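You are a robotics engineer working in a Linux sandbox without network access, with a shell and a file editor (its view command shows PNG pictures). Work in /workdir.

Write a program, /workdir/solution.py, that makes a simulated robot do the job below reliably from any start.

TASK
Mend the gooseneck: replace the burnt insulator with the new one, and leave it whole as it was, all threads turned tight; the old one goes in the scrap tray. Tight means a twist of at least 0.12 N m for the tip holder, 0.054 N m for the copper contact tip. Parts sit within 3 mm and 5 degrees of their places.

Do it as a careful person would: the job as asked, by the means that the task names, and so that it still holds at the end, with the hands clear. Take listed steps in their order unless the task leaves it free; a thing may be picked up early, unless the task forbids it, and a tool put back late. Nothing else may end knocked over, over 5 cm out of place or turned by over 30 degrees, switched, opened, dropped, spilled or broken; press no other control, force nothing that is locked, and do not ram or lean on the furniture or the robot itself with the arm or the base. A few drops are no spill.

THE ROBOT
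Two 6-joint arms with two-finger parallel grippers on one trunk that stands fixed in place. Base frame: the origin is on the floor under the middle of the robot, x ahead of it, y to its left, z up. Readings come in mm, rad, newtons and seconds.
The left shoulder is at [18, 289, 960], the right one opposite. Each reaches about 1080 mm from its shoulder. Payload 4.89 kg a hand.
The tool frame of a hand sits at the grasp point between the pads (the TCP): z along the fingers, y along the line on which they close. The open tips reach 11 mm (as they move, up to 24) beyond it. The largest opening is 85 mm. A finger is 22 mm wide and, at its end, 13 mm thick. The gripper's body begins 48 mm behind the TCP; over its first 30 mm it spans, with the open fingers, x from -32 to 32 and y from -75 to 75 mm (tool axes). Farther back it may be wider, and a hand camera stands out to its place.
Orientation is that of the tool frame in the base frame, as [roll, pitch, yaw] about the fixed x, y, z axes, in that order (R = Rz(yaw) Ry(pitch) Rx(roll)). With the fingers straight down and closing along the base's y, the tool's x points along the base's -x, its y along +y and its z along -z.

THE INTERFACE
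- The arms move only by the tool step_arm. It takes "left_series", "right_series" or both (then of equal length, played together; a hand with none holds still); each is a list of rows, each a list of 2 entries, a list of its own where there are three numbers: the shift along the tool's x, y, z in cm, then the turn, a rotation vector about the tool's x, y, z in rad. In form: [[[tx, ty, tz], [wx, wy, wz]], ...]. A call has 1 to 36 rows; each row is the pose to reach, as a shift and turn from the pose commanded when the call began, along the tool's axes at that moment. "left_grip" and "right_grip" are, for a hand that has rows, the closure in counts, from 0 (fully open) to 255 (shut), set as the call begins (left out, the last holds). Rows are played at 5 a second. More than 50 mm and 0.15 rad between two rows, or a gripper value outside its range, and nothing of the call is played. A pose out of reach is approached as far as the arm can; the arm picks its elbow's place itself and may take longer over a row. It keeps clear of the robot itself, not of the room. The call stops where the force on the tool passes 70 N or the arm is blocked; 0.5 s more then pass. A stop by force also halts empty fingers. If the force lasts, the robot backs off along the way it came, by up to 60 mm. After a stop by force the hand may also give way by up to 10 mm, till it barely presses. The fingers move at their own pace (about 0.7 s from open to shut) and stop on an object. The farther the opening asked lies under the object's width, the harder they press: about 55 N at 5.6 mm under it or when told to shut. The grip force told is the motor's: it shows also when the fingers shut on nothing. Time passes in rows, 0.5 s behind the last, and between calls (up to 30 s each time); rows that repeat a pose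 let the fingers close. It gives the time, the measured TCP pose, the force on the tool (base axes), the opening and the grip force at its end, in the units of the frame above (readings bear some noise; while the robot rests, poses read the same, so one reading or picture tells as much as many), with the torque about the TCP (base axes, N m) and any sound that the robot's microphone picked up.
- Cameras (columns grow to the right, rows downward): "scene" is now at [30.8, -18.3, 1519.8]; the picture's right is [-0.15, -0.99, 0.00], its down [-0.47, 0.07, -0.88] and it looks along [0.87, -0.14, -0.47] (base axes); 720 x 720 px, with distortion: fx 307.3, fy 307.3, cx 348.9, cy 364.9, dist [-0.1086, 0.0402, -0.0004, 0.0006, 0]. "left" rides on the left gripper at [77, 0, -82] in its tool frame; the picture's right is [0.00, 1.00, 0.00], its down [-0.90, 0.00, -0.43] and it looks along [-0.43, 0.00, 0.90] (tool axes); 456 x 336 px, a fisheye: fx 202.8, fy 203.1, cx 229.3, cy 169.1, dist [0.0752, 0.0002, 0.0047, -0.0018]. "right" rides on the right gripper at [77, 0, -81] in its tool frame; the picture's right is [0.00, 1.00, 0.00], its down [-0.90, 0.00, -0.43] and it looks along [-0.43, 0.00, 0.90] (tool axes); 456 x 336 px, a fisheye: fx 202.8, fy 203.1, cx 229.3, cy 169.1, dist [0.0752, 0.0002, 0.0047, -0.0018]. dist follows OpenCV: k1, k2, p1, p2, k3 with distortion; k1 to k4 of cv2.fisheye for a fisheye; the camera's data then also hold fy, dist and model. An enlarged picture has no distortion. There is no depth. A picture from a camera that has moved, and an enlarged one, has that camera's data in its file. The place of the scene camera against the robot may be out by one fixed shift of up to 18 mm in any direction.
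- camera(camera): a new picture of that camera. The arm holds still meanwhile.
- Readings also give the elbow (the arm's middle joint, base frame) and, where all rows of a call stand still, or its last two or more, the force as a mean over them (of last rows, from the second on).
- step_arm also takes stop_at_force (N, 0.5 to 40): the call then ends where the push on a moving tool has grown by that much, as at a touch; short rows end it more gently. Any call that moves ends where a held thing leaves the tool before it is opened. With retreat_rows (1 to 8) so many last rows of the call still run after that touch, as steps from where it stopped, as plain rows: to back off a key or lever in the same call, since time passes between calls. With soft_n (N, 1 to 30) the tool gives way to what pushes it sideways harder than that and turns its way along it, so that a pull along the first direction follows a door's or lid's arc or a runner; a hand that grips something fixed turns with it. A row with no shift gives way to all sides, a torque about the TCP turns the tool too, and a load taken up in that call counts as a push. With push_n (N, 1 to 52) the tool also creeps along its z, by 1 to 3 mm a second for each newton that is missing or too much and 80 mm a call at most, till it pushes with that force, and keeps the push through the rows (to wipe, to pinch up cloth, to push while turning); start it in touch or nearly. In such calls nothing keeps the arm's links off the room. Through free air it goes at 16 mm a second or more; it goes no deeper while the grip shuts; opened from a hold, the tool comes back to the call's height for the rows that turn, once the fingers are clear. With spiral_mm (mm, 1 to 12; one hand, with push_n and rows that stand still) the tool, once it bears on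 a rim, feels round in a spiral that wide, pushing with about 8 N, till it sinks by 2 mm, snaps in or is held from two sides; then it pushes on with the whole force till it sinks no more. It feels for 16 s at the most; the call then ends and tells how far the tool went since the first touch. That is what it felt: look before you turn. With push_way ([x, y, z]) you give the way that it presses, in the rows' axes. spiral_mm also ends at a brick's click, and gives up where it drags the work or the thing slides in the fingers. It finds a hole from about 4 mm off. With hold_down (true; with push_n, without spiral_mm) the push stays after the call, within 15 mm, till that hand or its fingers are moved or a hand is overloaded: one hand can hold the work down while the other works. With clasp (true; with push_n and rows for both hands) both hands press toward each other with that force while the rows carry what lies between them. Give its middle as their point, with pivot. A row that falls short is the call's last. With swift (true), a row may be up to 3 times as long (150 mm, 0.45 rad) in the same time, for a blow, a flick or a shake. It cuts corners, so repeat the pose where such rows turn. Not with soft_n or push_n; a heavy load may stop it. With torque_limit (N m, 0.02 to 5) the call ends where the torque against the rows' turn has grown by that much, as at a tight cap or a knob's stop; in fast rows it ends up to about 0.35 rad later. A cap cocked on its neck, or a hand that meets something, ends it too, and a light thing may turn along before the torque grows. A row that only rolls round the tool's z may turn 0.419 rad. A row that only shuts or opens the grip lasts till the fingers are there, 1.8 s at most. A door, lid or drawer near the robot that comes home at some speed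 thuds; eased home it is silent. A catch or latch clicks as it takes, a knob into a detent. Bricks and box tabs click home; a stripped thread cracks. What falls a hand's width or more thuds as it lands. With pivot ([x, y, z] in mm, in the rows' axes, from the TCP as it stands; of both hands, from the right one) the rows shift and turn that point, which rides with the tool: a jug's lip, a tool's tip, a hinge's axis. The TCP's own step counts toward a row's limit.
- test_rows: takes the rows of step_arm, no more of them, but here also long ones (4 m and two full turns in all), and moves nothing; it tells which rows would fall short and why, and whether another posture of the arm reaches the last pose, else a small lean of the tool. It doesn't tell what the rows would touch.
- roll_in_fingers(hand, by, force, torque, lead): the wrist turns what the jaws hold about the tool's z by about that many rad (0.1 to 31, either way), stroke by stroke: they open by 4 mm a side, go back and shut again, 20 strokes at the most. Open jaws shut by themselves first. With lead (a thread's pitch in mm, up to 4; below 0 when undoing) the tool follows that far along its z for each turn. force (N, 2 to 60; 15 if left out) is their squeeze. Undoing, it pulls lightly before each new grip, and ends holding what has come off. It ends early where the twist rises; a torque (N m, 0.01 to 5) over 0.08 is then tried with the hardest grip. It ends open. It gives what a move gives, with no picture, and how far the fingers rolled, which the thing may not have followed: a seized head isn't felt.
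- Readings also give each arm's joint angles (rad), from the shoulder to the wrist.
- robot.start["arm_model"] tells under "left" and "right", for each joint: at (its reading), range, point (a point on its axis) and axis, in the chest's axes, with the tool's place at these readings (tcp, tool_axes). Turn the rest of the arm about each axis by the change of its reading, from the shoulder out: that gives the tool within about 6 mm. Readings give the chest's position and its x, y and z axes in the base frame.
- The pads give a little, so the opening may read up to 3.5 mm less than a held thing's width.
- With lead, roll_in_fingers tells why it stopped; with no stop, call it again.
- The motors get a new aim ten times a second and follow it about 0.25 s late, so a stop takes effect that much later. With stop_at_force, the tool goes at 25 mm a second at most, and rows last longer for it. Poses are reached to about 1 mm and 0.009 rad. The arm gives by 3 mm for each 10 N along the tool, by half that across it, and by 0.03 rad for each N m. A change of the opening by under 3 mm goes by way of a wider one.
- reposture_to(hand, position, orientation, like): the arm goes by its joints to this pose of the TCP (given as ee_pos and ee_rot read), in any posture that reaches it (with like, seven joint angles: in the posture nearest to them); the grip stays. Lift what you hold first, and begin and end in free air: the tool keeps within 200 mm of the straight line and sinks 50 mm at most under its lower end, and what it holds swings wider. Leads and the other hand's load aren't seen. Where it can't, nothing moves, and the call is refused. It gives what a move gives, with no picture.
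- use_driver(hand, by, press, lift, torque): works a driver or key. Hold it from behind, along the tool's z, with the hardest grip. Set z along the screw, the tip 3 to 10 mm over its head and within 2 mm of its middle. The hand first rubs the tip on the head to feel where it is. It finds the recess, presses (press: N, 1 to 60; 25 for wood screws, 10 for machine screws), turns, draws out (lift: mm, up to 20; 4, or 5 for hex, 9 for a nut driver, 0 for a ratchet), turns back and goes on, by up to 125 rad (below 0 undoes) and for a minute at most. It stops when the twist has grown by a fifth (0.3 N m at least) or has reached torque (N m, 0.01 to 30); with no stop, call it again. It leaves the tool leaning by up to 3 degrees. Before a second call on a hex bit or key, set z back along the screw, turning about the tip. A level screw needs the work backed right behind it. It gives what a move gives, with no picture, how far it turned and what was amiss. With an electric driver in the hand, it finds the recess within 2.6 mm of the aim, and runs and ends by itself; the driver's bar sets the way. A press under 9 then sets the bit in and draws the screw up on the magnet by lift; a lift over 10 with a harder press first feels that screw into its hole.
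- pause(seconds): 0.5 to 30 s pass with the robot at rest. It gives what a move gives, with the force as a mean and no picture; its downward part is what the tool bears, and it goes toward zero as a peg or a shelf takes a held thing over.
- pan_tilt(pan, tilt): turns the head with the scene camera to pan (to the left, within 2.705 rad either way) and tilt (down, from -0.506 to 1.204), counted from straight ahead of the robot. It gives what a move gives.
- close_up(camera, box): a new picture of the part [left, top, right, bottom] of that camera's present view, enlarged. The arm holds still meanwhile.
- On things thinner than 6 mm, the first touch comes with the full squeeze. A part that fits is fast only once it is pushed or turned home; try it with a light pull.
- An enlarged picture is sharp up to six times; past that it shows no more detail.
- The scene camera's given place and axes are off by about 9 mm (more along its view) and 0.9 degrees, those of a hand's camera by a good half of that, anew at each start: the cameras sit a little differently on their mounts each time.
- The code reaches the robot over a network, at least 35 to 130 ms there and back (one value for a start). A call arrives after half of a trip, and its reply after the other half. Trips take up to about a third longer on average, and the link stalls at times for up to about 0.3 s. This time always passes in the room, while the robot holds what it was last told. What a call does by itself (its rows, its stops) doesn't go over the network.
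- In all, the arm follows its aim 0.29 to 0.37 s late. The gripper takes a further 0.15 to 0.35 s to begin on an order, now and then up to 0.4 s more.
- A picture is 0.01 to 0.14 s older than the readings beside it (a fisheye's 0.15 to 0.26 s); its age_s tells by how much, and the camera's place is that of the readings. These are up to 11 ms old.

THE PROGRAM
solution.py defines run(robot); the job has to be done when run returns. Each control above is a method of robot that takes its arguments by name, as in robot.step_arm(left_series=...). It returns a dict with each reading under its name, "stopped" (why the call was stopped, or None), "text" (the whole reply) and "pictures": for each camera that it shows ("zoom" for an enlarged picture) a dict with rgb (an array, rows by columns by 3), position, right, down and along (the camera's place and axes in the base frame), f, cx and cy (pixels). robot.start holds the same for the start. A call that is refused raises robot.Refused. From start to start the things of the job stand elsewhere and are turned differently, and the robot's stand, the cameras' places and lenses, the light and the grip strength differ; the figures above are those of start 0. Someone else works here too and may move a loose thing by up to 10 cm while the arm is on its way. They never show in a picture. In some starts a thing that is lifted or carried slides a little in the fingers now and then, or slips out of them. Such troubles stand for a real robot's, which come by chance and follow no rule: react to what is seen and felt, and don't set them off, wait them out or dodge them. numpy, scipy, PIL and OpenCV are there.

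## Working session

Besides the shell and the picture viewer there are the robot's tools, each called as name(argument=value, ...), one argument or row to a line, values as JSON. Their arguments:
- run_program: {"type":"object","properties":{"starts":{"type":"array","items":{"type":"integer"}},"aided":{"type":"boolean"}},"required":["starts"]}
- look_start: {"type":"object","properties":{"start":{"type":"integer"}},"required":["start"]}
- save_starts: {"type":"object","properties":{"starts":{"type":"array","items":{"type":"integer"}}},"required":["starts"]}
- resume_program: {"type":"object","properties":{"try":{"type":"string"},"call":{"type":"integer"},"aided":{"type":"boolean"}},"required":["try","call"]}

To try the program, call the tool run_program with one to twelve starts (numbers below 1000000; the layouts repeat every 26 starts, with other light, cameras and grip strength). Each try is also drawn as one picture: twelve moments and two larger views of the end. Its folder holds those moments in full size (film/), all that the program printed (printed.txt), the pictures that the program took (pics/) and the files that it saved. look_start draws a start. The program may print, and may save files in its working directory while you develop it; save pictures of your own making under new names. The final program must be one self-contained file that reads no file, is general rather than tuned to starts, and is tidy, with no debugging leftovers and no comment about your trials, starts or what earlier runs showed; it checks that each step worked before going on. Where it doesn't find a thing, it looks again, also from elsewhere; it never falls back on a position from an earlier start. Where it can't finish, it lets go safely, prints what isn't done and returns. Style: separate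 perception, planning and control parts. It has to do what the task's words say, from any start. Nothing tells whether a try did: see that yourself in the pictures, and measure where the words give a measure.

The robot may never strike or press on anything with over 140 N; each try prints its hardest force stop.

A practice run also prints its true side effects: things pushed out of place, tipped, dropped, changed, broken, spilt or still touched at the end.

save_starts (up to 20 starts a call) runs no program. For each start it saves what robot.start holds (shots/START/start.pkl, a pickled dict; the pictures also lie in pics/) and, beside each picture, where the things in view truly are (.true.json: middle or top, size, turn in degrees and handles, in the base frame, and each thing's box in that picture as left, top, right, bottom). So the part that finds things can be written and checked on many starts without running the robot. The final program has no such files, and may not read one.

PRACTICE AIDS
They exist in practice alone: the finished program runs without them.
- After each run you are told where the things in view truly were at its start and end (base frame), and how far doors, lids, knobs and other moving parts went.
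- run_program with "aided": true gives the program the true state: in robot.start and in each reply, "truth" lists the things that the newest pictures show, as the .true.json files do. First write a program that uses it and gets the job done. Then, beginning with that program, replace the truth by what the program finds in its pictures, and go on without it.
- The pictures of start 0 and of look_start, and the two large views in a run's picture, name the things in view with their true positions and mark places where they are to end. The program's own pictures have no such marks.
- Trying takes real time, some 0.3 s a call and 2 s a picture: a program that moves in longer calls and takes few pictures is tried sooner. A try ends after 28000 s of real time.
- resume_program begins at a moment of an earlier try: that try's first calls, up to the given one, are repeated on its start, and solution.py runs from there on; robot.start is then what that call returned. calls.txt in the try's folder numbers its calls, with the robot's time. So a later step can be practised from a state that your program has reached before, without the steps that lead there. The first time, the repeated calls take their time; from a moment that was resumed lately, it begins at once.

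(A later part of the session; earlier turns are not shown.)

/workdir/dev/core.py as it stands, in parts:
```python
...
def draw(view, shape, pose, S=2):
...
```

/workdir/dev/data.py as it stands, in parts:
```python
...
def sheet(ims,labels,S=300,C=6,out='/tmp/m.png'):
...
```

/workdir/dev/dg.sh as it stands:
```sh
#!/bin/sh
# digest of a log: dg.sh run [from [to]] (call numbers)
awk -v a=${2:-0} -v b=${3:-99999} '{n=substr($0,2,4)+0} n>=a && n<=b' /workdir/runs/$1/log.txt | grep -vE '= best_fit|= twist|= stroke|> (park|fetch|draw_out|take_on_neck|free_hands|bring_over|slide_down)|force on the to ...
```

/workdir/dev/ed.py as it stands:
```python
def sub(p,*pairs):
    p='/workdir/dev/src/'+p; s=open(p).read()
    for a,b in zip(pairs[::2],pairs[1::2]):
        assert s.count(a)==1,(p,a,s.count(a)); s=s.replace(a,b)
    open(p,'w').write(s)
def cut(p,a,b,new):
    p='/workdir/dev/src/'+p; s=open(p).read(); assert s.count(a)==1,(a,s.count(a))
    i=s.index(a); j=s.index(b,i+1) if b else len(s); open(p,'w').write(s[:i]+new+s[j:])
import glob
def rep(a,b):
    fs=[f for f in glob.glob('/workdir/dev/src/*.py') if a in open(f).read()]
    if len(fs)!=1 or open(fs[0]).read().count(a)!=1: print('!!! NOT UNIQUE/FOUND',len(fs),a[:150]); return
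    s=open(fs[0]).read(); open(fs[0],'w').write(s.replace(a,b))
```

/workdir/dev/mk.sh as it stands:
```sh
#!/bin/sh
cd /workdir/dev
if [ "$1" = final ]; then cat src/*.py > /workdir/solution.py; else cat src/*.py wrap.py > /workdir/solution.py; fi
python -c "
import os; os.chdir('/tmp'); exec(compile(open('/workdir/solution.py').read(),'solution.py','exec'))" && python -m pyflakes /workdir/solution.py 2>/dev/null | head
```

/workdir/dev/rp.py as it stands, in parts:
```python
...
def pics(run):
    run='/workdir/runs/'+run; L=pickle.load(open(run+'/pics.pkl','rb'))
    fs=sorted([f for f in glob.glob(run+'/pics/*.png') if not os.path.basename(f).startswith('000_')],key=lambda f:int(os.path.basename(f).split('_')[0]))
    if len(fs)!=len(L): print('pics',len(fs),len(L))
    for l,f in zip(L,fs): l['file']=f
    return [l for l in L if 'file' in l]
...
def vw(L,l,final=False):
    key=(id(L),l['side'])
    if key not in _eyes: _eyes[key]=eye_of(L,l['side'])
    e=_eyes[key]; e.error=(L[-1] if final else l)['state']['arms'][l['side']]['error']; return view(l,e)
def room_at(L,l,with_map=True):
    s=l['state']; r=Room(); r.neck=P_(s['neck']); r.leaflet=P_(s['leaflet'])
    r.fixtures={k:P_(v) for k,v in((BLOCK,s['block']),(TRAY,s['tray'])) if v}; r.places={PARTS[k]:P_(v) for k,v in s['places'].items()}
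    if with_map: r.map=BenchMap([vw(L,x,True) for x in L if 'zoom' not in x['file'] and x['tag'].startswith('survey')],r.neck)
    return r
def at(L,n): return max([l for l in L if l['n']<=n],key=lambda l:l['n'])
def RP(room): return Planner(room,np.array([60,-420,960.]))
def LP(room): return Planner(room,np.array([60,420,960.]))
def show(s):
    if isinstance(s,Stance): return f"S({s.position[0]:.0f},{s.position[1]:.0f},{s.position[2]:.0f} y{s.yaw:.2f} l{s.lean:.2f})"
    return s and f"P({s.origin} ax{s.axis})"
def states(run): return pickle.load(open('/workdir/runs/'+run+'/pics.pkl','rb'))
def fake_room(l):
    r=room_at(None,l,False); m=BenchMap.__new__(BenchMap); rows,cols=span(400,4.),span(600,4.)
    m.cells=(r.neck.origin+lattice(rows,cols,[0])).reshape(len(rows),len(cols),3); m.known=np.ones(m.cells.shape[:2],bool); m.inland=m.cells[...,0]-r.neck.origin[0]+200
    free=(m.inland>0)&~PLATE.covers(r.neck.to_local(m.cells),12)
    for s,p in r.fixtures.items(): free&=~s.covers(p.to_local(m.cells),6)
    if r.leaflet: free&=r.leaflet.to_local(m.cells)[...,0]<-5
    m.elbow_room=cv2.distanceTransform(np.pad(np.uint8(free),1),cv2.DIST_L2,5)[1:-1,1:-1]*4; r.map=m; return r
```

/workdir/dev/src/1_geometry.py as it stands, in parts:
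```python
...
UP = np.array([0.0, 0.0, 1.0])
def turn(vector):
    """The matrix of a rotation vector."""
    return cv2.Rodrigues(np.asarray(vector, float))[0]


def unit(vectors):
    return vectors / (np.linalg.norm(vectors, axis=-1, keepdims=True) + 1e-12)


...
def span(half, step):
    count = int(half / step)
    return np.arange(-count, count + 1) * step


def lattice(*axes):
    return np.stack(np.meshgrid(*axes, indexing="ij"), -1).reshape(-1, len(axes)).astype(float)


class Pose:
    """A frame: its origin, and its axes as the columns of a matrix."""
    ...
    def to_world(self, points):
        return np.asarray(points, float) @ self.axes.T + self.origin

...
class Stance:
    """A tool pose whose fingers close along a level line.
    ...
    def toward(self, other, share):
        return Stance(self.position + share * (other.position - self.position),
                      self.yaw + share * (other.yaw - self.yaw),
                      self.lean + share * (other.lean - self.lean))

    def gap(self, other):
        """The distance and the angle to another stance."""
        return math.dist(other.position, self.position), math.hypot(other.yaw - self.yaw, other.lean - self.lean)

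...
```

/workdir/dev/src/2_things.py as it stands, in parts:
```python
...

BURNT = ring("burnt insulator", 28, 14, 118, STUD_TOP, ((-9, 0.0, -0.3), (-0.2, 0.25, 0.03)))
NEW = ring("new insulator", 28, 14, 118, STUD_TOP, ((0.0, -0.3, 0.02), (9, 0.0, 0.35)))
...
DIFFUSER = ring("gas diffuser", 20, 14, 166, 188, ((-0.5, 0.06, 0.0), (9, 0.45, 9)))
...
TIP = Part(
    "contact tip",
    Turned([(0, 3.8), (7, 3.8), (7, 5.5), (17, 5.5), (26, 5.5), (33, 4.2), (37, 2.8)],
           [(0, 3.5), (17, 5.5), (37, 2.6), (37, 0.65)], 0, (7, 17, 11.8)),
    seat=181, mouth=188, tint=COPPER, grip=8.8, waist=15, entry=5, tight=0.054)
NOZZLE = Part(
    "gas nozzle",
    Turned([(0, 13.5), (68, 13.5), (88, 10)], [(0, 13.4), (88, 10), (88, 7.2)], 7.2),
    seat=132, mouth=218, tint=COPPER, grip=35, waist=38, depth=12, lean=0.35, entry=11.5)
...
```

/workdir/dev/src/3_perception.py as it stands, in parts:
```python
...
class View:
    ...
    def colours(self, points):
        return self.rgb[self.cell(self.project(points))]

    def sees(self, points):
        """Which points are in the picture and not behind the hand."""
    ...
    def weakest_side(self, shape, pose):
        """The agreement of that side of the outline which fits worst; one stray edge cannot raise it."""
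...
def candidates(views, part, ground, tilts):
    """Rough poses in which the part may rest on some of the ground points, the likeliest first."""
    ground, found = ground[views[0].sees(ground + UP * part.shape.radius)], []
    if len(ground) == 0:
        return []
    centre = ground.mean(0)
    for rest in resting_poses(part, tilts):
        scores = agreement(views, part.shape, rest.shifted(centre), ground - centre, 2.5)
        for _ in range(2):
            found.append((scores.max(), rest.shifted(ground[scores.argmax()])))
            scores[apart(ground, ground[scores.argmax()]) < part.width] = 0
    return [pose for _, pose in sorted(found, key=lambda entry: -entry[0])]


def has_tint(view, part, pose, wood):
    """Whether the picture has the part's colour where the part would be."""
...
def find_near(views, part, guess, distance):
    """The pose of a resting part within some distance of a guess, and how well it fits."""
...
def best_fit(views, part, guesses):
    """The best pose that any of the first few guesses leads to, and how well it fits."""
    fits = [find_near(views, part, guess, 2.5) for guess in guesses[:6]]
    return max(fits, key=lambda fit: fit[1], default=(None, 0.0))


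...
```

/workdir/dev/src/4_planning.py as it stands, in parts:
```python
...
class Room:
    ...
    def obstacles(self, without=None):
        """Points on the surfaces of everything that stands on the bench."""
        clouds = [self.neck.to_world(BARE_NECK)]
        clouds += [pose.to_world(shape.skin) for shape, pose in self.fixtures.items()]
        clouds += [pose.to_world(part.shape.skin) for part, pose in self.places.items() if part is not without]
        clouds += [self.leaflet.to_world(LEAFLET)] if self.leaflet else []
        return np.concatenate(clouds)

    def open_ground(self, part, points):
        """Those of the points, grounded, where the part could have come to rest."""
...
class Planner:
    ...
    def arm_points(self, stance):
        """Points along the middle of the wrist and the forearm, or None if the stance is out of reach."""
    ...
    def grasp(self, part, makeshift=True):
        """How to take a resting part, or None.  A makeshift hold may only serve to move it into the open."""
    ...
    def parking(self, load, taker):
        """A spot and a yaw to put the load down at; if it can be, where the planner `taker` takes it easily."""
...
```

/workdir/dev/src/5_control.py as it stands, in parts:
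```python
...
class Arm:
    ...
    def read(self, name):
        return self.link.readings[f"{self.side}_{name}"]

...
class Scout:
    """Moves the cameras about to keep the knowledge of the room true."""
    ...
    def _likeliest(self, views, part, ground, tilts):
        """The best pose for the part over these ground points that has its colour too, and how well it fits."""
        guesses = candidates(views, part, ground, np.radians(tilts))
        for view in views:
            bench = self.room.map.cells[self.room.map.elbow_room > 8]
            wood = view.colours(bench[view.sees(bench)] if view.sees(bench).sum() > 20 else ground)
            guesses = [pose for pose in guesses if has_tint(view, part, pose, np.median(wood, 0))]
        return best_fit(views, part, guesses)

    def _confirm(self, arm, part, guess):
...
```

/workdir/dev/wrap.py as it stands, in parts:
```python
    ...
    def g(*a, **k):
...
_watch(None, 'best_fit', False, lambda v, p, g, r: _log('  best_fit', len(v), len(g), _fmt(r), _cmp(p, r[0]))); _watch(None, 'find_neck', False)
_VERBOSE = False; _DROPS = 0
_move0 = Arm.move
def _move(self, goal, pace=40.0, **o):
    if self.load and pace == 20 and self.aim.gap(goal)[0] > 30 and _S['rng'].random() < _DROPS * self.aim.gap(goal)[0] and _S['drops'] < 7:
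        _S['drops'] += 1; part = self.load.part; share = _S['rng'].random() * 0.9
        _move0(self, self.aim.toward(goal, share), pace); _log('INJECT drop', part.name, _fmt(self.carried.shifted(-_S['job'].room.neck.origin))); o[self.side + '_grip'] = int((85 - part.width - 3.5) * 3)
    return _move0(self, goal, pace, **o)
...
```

```bash
cd /workdir/dev; cat > /tmp/a.py <<'E'
import sys; sys.path.insert(0,'/workdir/dev')
from rp import *
import re
for run in ('032_start405','036_start406'):
    S=states(run)
    for l in open('/workdir/runs/'+run+'/log.txt'):
        if 'TROUBLE' in l and 'forearm' in l:
            print(l[:330])
            n=int(l[1:5]); m=re.findall(r'S\(([-\d.]+),([-\d.]+),([-\d.]+) y([-\d.]+) l([-\d.]+)\)',l)[-1]; v=list(map(float,m))
            r=room_at(None,at(S,n),False); p=RP(r); a=p.arm_points(Stance(np.array(v[:3]),v[3],v[4])); c=r.obstacles()
            print(a[:4], r.neck.origin)
            e=unit(a[3]-a[2]); ac=unit(a[1]-a[2]); u=np.cross(e,ac); u*=np.sign(u[2])
            k=np.argsort(cdist(c,a[2:3])[:,0])[:3]; print('along,inward,up',(c[k]-a[2])@np.c_[e,ac,u], c[k])
E
python /tmp/a.py; W=200 ./dg.sh 036_start406 84 100 | grep -v 'best_fit\|weakest'
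```

```text
[ 734 1315.8]    TROUBLE stopped in row 1 (right hand): the arm was blocked (forearm on something outside); the commanded pose is now the measured one | descend S(924.4,60.3,801.2 y0.64 l0.35) S(925.9,64.1,812.9 y0.64 l0.38) open 45.2 0.1 F [-0.1, 0.7, 0.3]

[[ 853.9    10.49 1037.64]
 [ 766.1   -21.35 1001.91]
 [ 811.79 -147.32 1001.91]
 [ 746.78 -170.9  1012.74]] [790.09 -89.91 739.62]
along,inward,up [[ -5.11  58.74 -44.03]
 [ -5.17  58.93 -44.02]
 [ -4.23  59.26 -44.17]] [[790.1  -92.71 957.62]
 [790.1  -92.51 957.62]
 [789.08 -92.52 957.62]]
[ 759 1393.6]    TROUBLE stopped in row 1 (right hand): the arm was blocked (forearm on something outside); the commanded pose is now the measured one | descend S(924.7,60.5,800.6 y-2.51 l-0.35) S(924.0,71.0,819.1 y-2.51 l-0.37) open 45.1 0.1 F [-0.1, -0.1, 0.2]

[[ 853.37   19.33 1044.72]
 [ 765.61  -13.44 1009.74]
 [ 812.49 -138.98 1009.74]
 [ 747.37 -163.29 1018.02]] [790.09 -89.91 739.62]
along,inward,up [[ -1.4   51.18 -52.33]
 [ -1.47  51.37 -52.32]
 [ -0.53  51.71 -52.43]] [[790.1  -92.71 957.62]
 [790.1  -92.51 957.62]
 [789.08 -92.52 957.62]]
[  92  266.3]  TROUBLE stopped in row 12 (right hand): the arm was blocked (forearm on something outside); the commanded pose is now the measured one | move S(707.3,220.2,762.5 y-1.85 l-1.05) 6 S(710.8,221.7,790.6 y-1.86 l-1.06) open 44.9 0.1 F [-0.3, 0.5, 0.7]

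[[ 650.59   19.36  908.91]
 [ 593.43   -8.72  831.8 ]
 [ 652.51 -128.99  831.8 ]
 [ 609.84 -149.95  883.19]] [790.18 -40.11 739.73]
along,inward,up [[-79.11 -47.83  61.84]
 [-76.74 -55.02  59.28]
 [-81.48 -40.63  64.41]] [[ 762.56 -128.23  815.73]
 [ 762.59 -136.23  815.73]
 [ 762.53 -120.23  815.73]]
[ 85 218.5] = _confirm left gas nozzle [712. 234.7 753.2] -> True cpu32
[ 85 218.5] = search P(724.9,277.1,751.3 y-1.87 t89) err=[ 1.3 -0.1 -1.1] true=[711.0, 235.0, 753.0] tilt=90 cpu43
[ 86 251.8] > pick_up right gas nozzle
[ 90 259.6] = see right gas nozzle 10 -> P(723.8,276.9,752.4 y1.29 t91) fit=0.87 err=[ 0.5 -0.4 -1.1] true=[711.0, 235.0, 753.0] tilt=90 
[ 92 266.3] stop: (right hand): the arm was blocked (forearm on something outside); the commanded pose is now the measured one at [710.8, 221.7, 790.6] F [-0.3, 0.5, 0.7]
[ 92 266.3] TROUBLE (right hand): the arm was blocked (forearm on something outside); the commanded pose is now the measured one | move S(707.3,220.2,762.5 y-1.85 l-1.05) 6 S(710.8,221.7,790.6 y-1.86 
[ 94 269.1] > search gas nozzle
```

View /workdir/runs/036_start406/film.png

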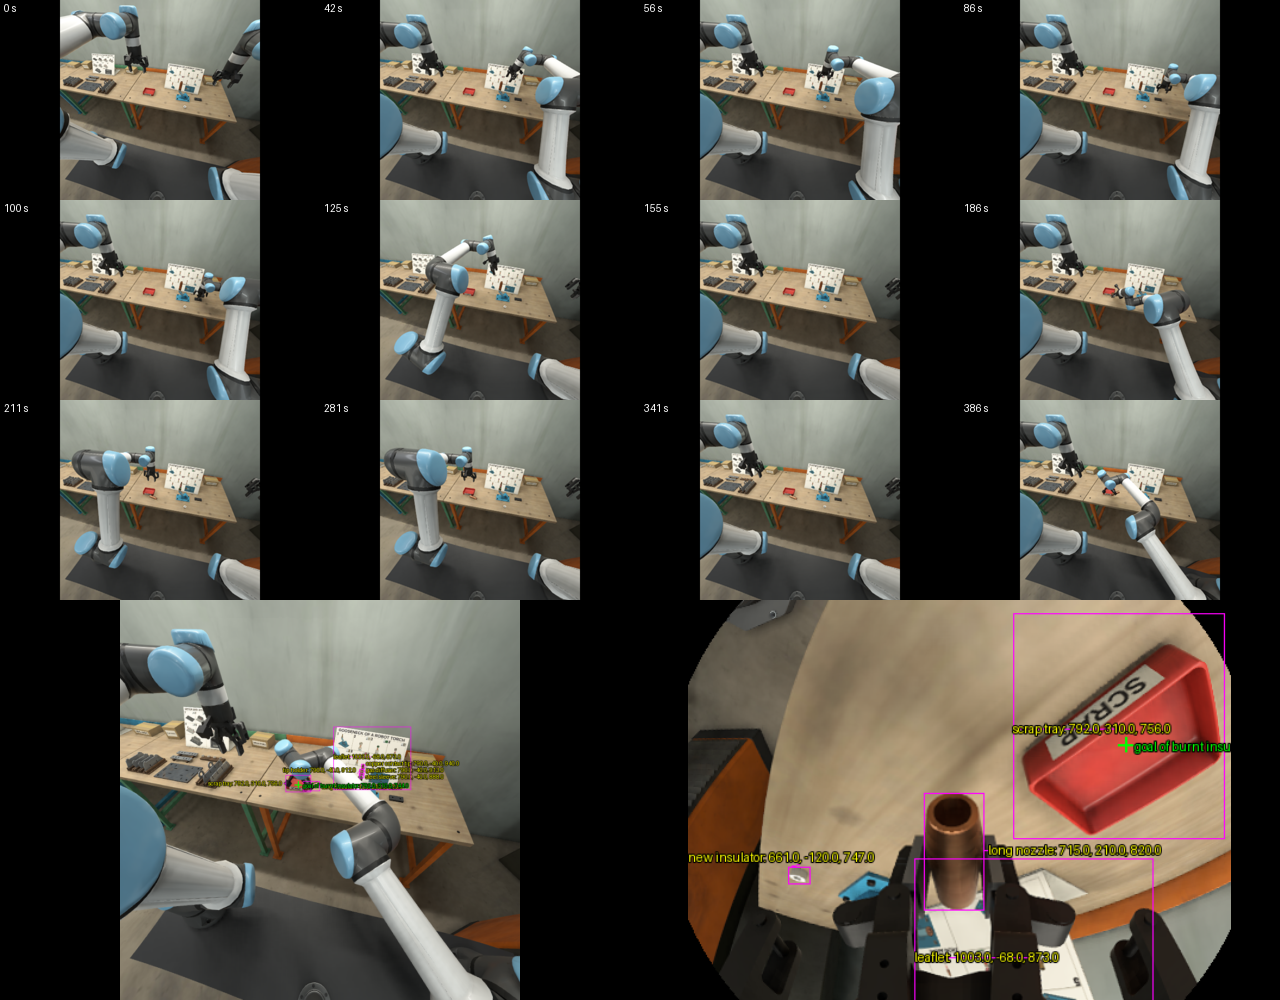

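```bash
cd /workdir/dev; python - <<'E'
from ed import rep
rep("""        return np.array([last, middle, first, *(first + length * to_elbow for length in (70, 140, 210, 280))])
""","""        forearm = first + np.arange(0, 300, 70)[:, None] * to_elbow
        return np.array([last, (last + middle) / 2, middle, (middle + first) / 2, *forearm])
""")
E
./mk.sh; cat > /tmp/a.py <<'E'
import sys; sys.path.insert(0,'/workdir/dev')
from rp import *
import re
def armgap(p,st,cloud):
    a=p.arm_points(st); return None if a is None else (cdist(cloud,a).min(0)-62).round()
w=[]
for f in sorted(glob.glob('/workdir/runs/03[02]*/pics.pkl')):
    for l in pickle.load(open(f,'rb')):
        if l['state']['neck'] and l['side']=='right':
            r=room_at(None,l,False); g=armgap(RP(r),Stance(*l['state']['arms']['right']['aim']),r.obstacles())
            if g is not None: w.append((g.min(),g.argmin(),f[14:26],l['n'],l['tag'][:40]))
w.sort(); print(len(w)); [print(x) for x in w[:12]]
import cProfile,pstats
S=states('032_start406'); l=at(S,774); r=fake_room(at(S,779)); p=RP(r)
pr=cProfile.Profile(); pr.enable(); g=p.grasp(NOZZLE); print(show(g.stance),show(g.load.hold),g.load.turns_left); s=p.parking(g.load,p); print(s); pr.disable(); pstats.Stats(pr).sort_stats('cumtime').print_stats(14)
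E
python /tmp/a.py | cut -c1-150
```

```text
1560
(np.float64(11.0), np.int64(3), '032_start406', 815, 'see right gas nozzle 4')
(np.float64(17.0), np.int64(0), '032_start406', 783, 'see right gas nozzle 4')
(np.float64(17.0), np.int64(0), '032_start408', 1072, 'check_hold ')
(np.float64(17.0), np.int64(0), '032_start411', 750, 'check_hold ')
(np.float64(18.0), np.int64(4), '032_start400', 883, 'see right gas nozzle 4')
(np.float64(20.0), np.int64(0), '032_start408', 1079, 'see right gas nozzle 6')
(np.float64(20.0), np.int64(0), '032_start411', 757, 'see right gas nozzle 6')
(np.float64(24.0), np.int64(1), '032_start406', 585, 'see right contact tip 4')
(np.float64(27.0), np.int64(0), '032_start400', 818, 'check_hold ')
(np.float64(27.0), np.int64(0), '032_start400', 891, 'check_hold ')
(np.float64(30.0), np.int64(0), '032_start400', 898, 'see right gas nozzle 6')
(np.float64(30.0), np.int64(4), '032_start407', 583, 'see right new insulator 4')
S(732,102,768 y1.96 l0.35) P([-38.36   0.    29.94] ax[ 0.94 -0.   -0.35]) 0
(array([738.21, 103.88, 739.8 ]), np.float64(-1.8554910480851867))
         45361 function calls (45344 primitive calls) in 0.351 seconds

   Ordered by: cumulative time
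   List reduced from 218 to 14 due to restriction <14>

   ncalls  tottime  percall  cumtime  percall filename:lineno(function)
        1    0.002    0.002    0.280    0.280 /tmp/sol.py:1190(grasp)
      131    0.015    0.000    0.199    0.002 /tmp/sol.py:1165(_grips)
       46    0.007    0.000    0.116    0.003 /tmp/sol.py:1103(passable)
       46    0.000    0.000    0.103    0.002 {built-in method builtins.all}
      108    0.001    0.000    0.103    0.001 /tmp/sol.py:1107(<genexpr>)
       62    0.037    0.001    0.100    0.002 /tmp/sol.py:1082(clearance)
        1    0.001    0.001    0.072    0.072 /tmp/sol.py:1254(parking)
      536    0.018    0.000    0.063    0.000 /tmp/sol.py:120(pose)
      131    0.013    0.000    0.062    0.000 /tmp/sol.py:1026(gripping)
       25    0.000    0.000    0.061    0.002 /tmp/sol.py:1196(<lambda>)
      280    0.006    0.000    0.055    0.000 /tmp/sol.py:125(carrying)
      260    0.017    0.000    0.053    0.000 /tmp/sol.py:992(bite)
        2    0.001    0.000    0.046    0.023 /tmp/sol.py:1236(setting_yaws)
```

```bash
cd /workdir/dev; cat > /tmp/a.py <<'E'
import sys; sys.path.insert(0,'/workdir/dev')
from rp import *
for run,part,pairs,mid in (('032_start401',BURNT,((298,301),(346,349)),(747.7,-98.2,746.7)),('032_start410',TIP,((648,652),),(778,-74,758))):
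    L=pics(run); r=room_at(L,at(L,pairs[0][0])); sc=Scout(r,None,None)
    for a,b in pairs:
        vs=[vw(L,at(L,a)),vw(L,at(L,b))]
        ground=r.open_ground(part,np.array(mid)+lattice(span(18,2),span(18,2),[0])); ground=np.concatenate([ground+UP*k for k in (0,7,14)])
        pose,fit=sc._likeliest(vs,part,ground,(0,20,45,70,90,110,180)); print(run,show(pose),pose.to_world(part.shape.middle),fit,[v.weakest_side(part.shape,pose) for v in vs])
    r.places[part]=pose
    for mk in (False,True):
        for P in (RP,LP):
            g=P(r).grasp(part,mk); print(mk,g and (show(g.stance),g.opening,g.load.turns_left))
E
python /tmp/a.py | cut -c1-190
```

```text
032_start401 P([ 751.71 -104.12  753.82] ax[-0.48  0.83  0.3 ]) [748.35 -98.35 755.9 ] 0.2547063671106544 [np.float64(0.12076322629882338), np.float64(0.05585796943093517)]
032_start401 P([ 759.86 -101.26  752.18] ax[-0.89  0.27  0.38]) [753.66 -99.38 754.81] 0.25584100138393046 [np.float64(0.23614582064988762), np.float64(0.12823493953795534)]
False ('S(749,-98,772 y-0.29 l0.28)', np.float64(46.0), 0)
False ('S(749,-98,772 y-0.29 l0.28)', np.float64(46.0), 0)
True ('S(749,-98,772 y-0.29 l0.28)', np.float64(46.0), 0)
True ('S(749,-98,772 y-0.29 l0.28)', np.float64(46.0), 0)
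032_start410 P([756.37 -71.19 746.59] ax[ 1.    0.02 -0.03]) [774.86 -70.78 746.07] 0.3683662252732966 [np.float64(0.19282953754597487), np.float64(0.1714907192980208)]
False None
False None
True ('S(771,-71,765 y0.02 l0.00)', 29.8, 1)
True ('S(771,-71,765 y0.02 l0.00)', 29.8, 1)
```

```bash
cd /workdir/dev; cat > /tmp/a.py <<'E'
import sys; sys.path.insert(0,'/workdir/dev')
from rp import *
run,part='032_start401',BURNT
L=pics(run); r=room_at(L,at(L,298)); vs=[vw(L,at(L,298)),vw(L,at(L,301))]
print(r.places[DIFFUSER].origin, [ (t['name'],t['centre']) for t in at(L,301)['truth']])
res=[]
for h in np.arange(0,6.28,0.26):
    ax=turn(UP*h)@turn((0,math.radians(44),0)); p=Pose(np.array([750,-99,754.])-ax@part.shape.middle,ax)
    q,f=find_near(vs,part,p,2); res.append((f,h,q))
res.sort(key=lambda t:-t[0])
for f,h,q in res[:4]: print(f,h,show(q),q.to_world(part.shape.middle),[v.weakest_side(part.shape,q) for v in vs],[has_tint(v,part,q,np.median(v.rgb.reshape(-1,3),0)) for v in vs])
sheet([draw(v,part.shape,res[0][2],2) for v in vs],['',''],S=600,C=2)
E
python /tmp/a.py | cut -c1-250
```

```text
Traceback (most recent call last):
  File "/tmp/a.py", line 5, in <module>
    print(r.places[DIFFUSER].origin, [ (t['name'],t['centre']) for t in at(L,301)['truth']])
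                                                  ~^^^^^^^^^^
KeyError: 'centre'
```

View /tmp/m.png

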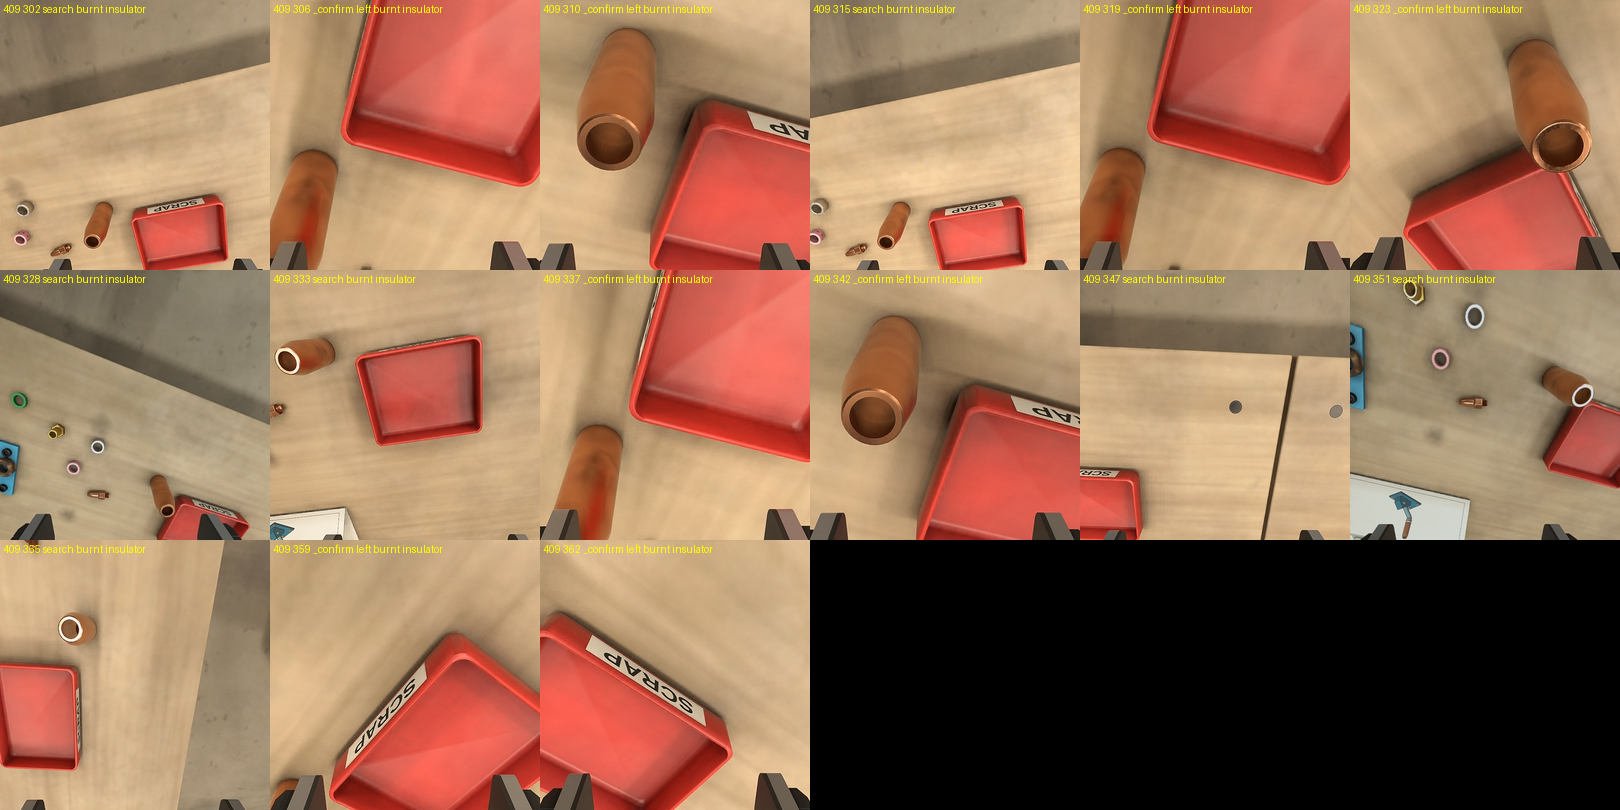

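```bash
cd /workdir/dev; sed -i "s/t\['centre'\]) for t in at/t.get('centre')) for t in at/" /tmp/a.py; python /tmp/a.py | cut -c1-450
```

```text
[ 764.01 -107.02  739.71] [('new insulator', [788.0, -367.0, 747.0]), ('green seal ring', [788.0, -7.0, 744.0]), ('gas diffuser', [767.0, -108.0, 747.0]), ('tip holder', [727.0, -156.0, 756.0]), ('copper contact tip', [823.0, -109.0, 746.0]), ('long nozzle', [824.0, -20.0, 784.0]), ('burnt insulator', [750.0, -99.0, 754.0]), ('neck scrap', None), ('scrap tray', [840.0, 160.0, 756.0]), ('leaflet', [1085.0, -106.0, 873.0]), ('tip block', [860.0, -4
0.648120058099561 2.8600000000000003 P([ 754.17 -101.94  749.05] ax[-0.59  0.36  0.72]) [750.01 -99.39 754.07] [np.float64(0.5395346373254002), np.float64(0.5589022134573042)] [False, True]
0.6392032526139524 2.6 P([ 754.14 -101.97  749.05] ax[-0.59  0.37  0.72]) [750.   -99.42 754.07] [np.float64(0.526003942484379), np.float64(0.5374270211255637)] [False, True]
0.6314425789376101 2.34 P([ 754.16 -101.96  749.02] ax[-0.59  0.36  0.72]) [750.01 -99.41 754.05] [np.float64(0.5349897917268649), np.float64(0.5525388929856123)] [False, True]
0.5869962942927578 2.08 P([ 753.75 -102.31  748.87] ax[-0.56  0.4   0.73]) [749.84 -99.54 753.98] [np.float64(0.43464655826359105), np.float64(0.47913494079317637)] [False, True]
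```

View /tmp/m.png

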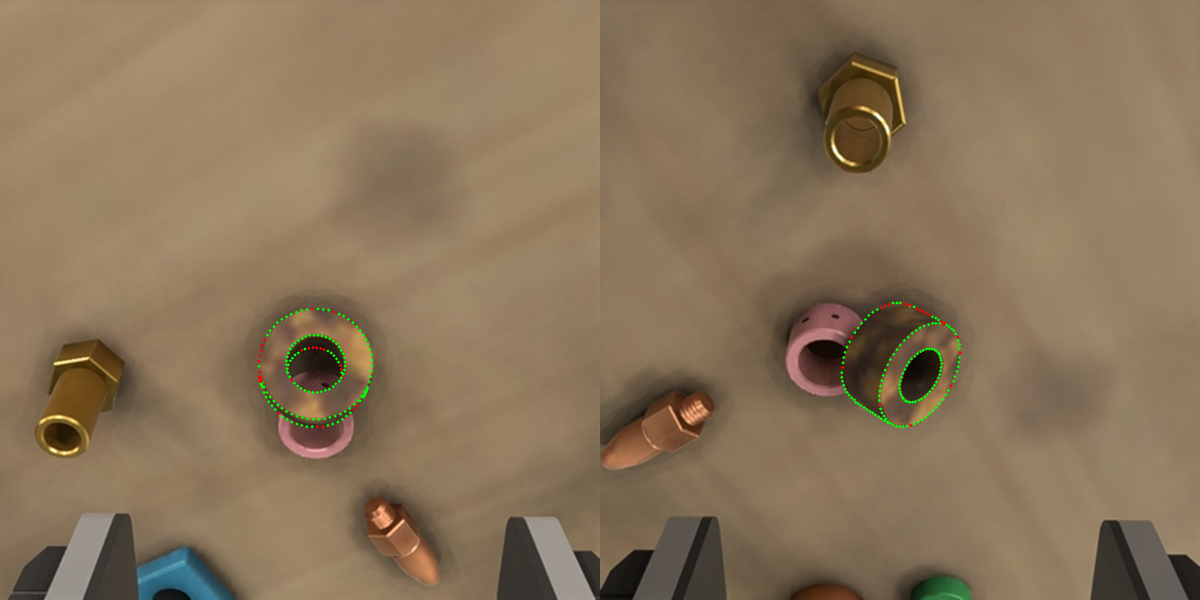

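```bash
cd /workdir/dev; python - <<'E'
from ed import rep
rep("""        guesses = candidates(views, part, ground, np.radians(tilts))
        for view in views:
            bench = self.room.map.cells[self.room.map.elbow_room > 8]
            wood = view.colours(bench[view.sees(bench)] if view.sees(bench).sum() > 20 else ground)
            guesses = [pose for pose in guesses if has_tint(view, part, pose, np.median(wood, 0))]
        return best_fit(views, part, guesses)
""","""        if len(ground) == 0:
            return None, 0.0
        bench, woods = self.room.map.cells[self.room.map.elbow_room > 8], []
        for view in views:
            shown = bench[view.sees(bench)]
            woods.append(np.median(view.colours(shown if len(shown) > 20 else ground), 0))
        guesses = [pose for pose in candidates(views, part, ground, np.radians(tilts))
                   if any(has_tint(view, part, pose, wood) for view, wood in zip(views, woods))]
        return best_fit(views, part, guesses)
""")
rep("((-9, 0.0, -0.3), (-0.2, 0.25, 0.03))","((-9, 0.0, -0.3), (-0.12, 0.25, 0.03))")
s=open('wrap.py').read()
s=s.replace("o[self.side + '_grip'] = int((85 - part.width - 3.5) * 3)","o[self.side + '_grip'] = int((85 - self.opening - 4) * 3); goal = self.aim.toward(goal, min(1, 70 / self.aim.gap(goal)[0]))")
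s=s.replace("_DROPS = 0","_DROPS = 1 / 650")
open('wrap.py','w').write(s)
E
./mk.sh; grep -n 'INJECT' wrap.py | cut -c1-400
```

```text
95:        _move0(self, self.aim.toward(goal, share), pace); _log('INJECT drop', part.name, _fmt(self.carried.shifted(-_S['job'].room.neck.origin))); o[self.side + '_grip'] = int((85 - self.opening - 4) * 3); goal = self.aim.toward(goal, min(1, 70 / self.aim.gap(goal)[0]))
```

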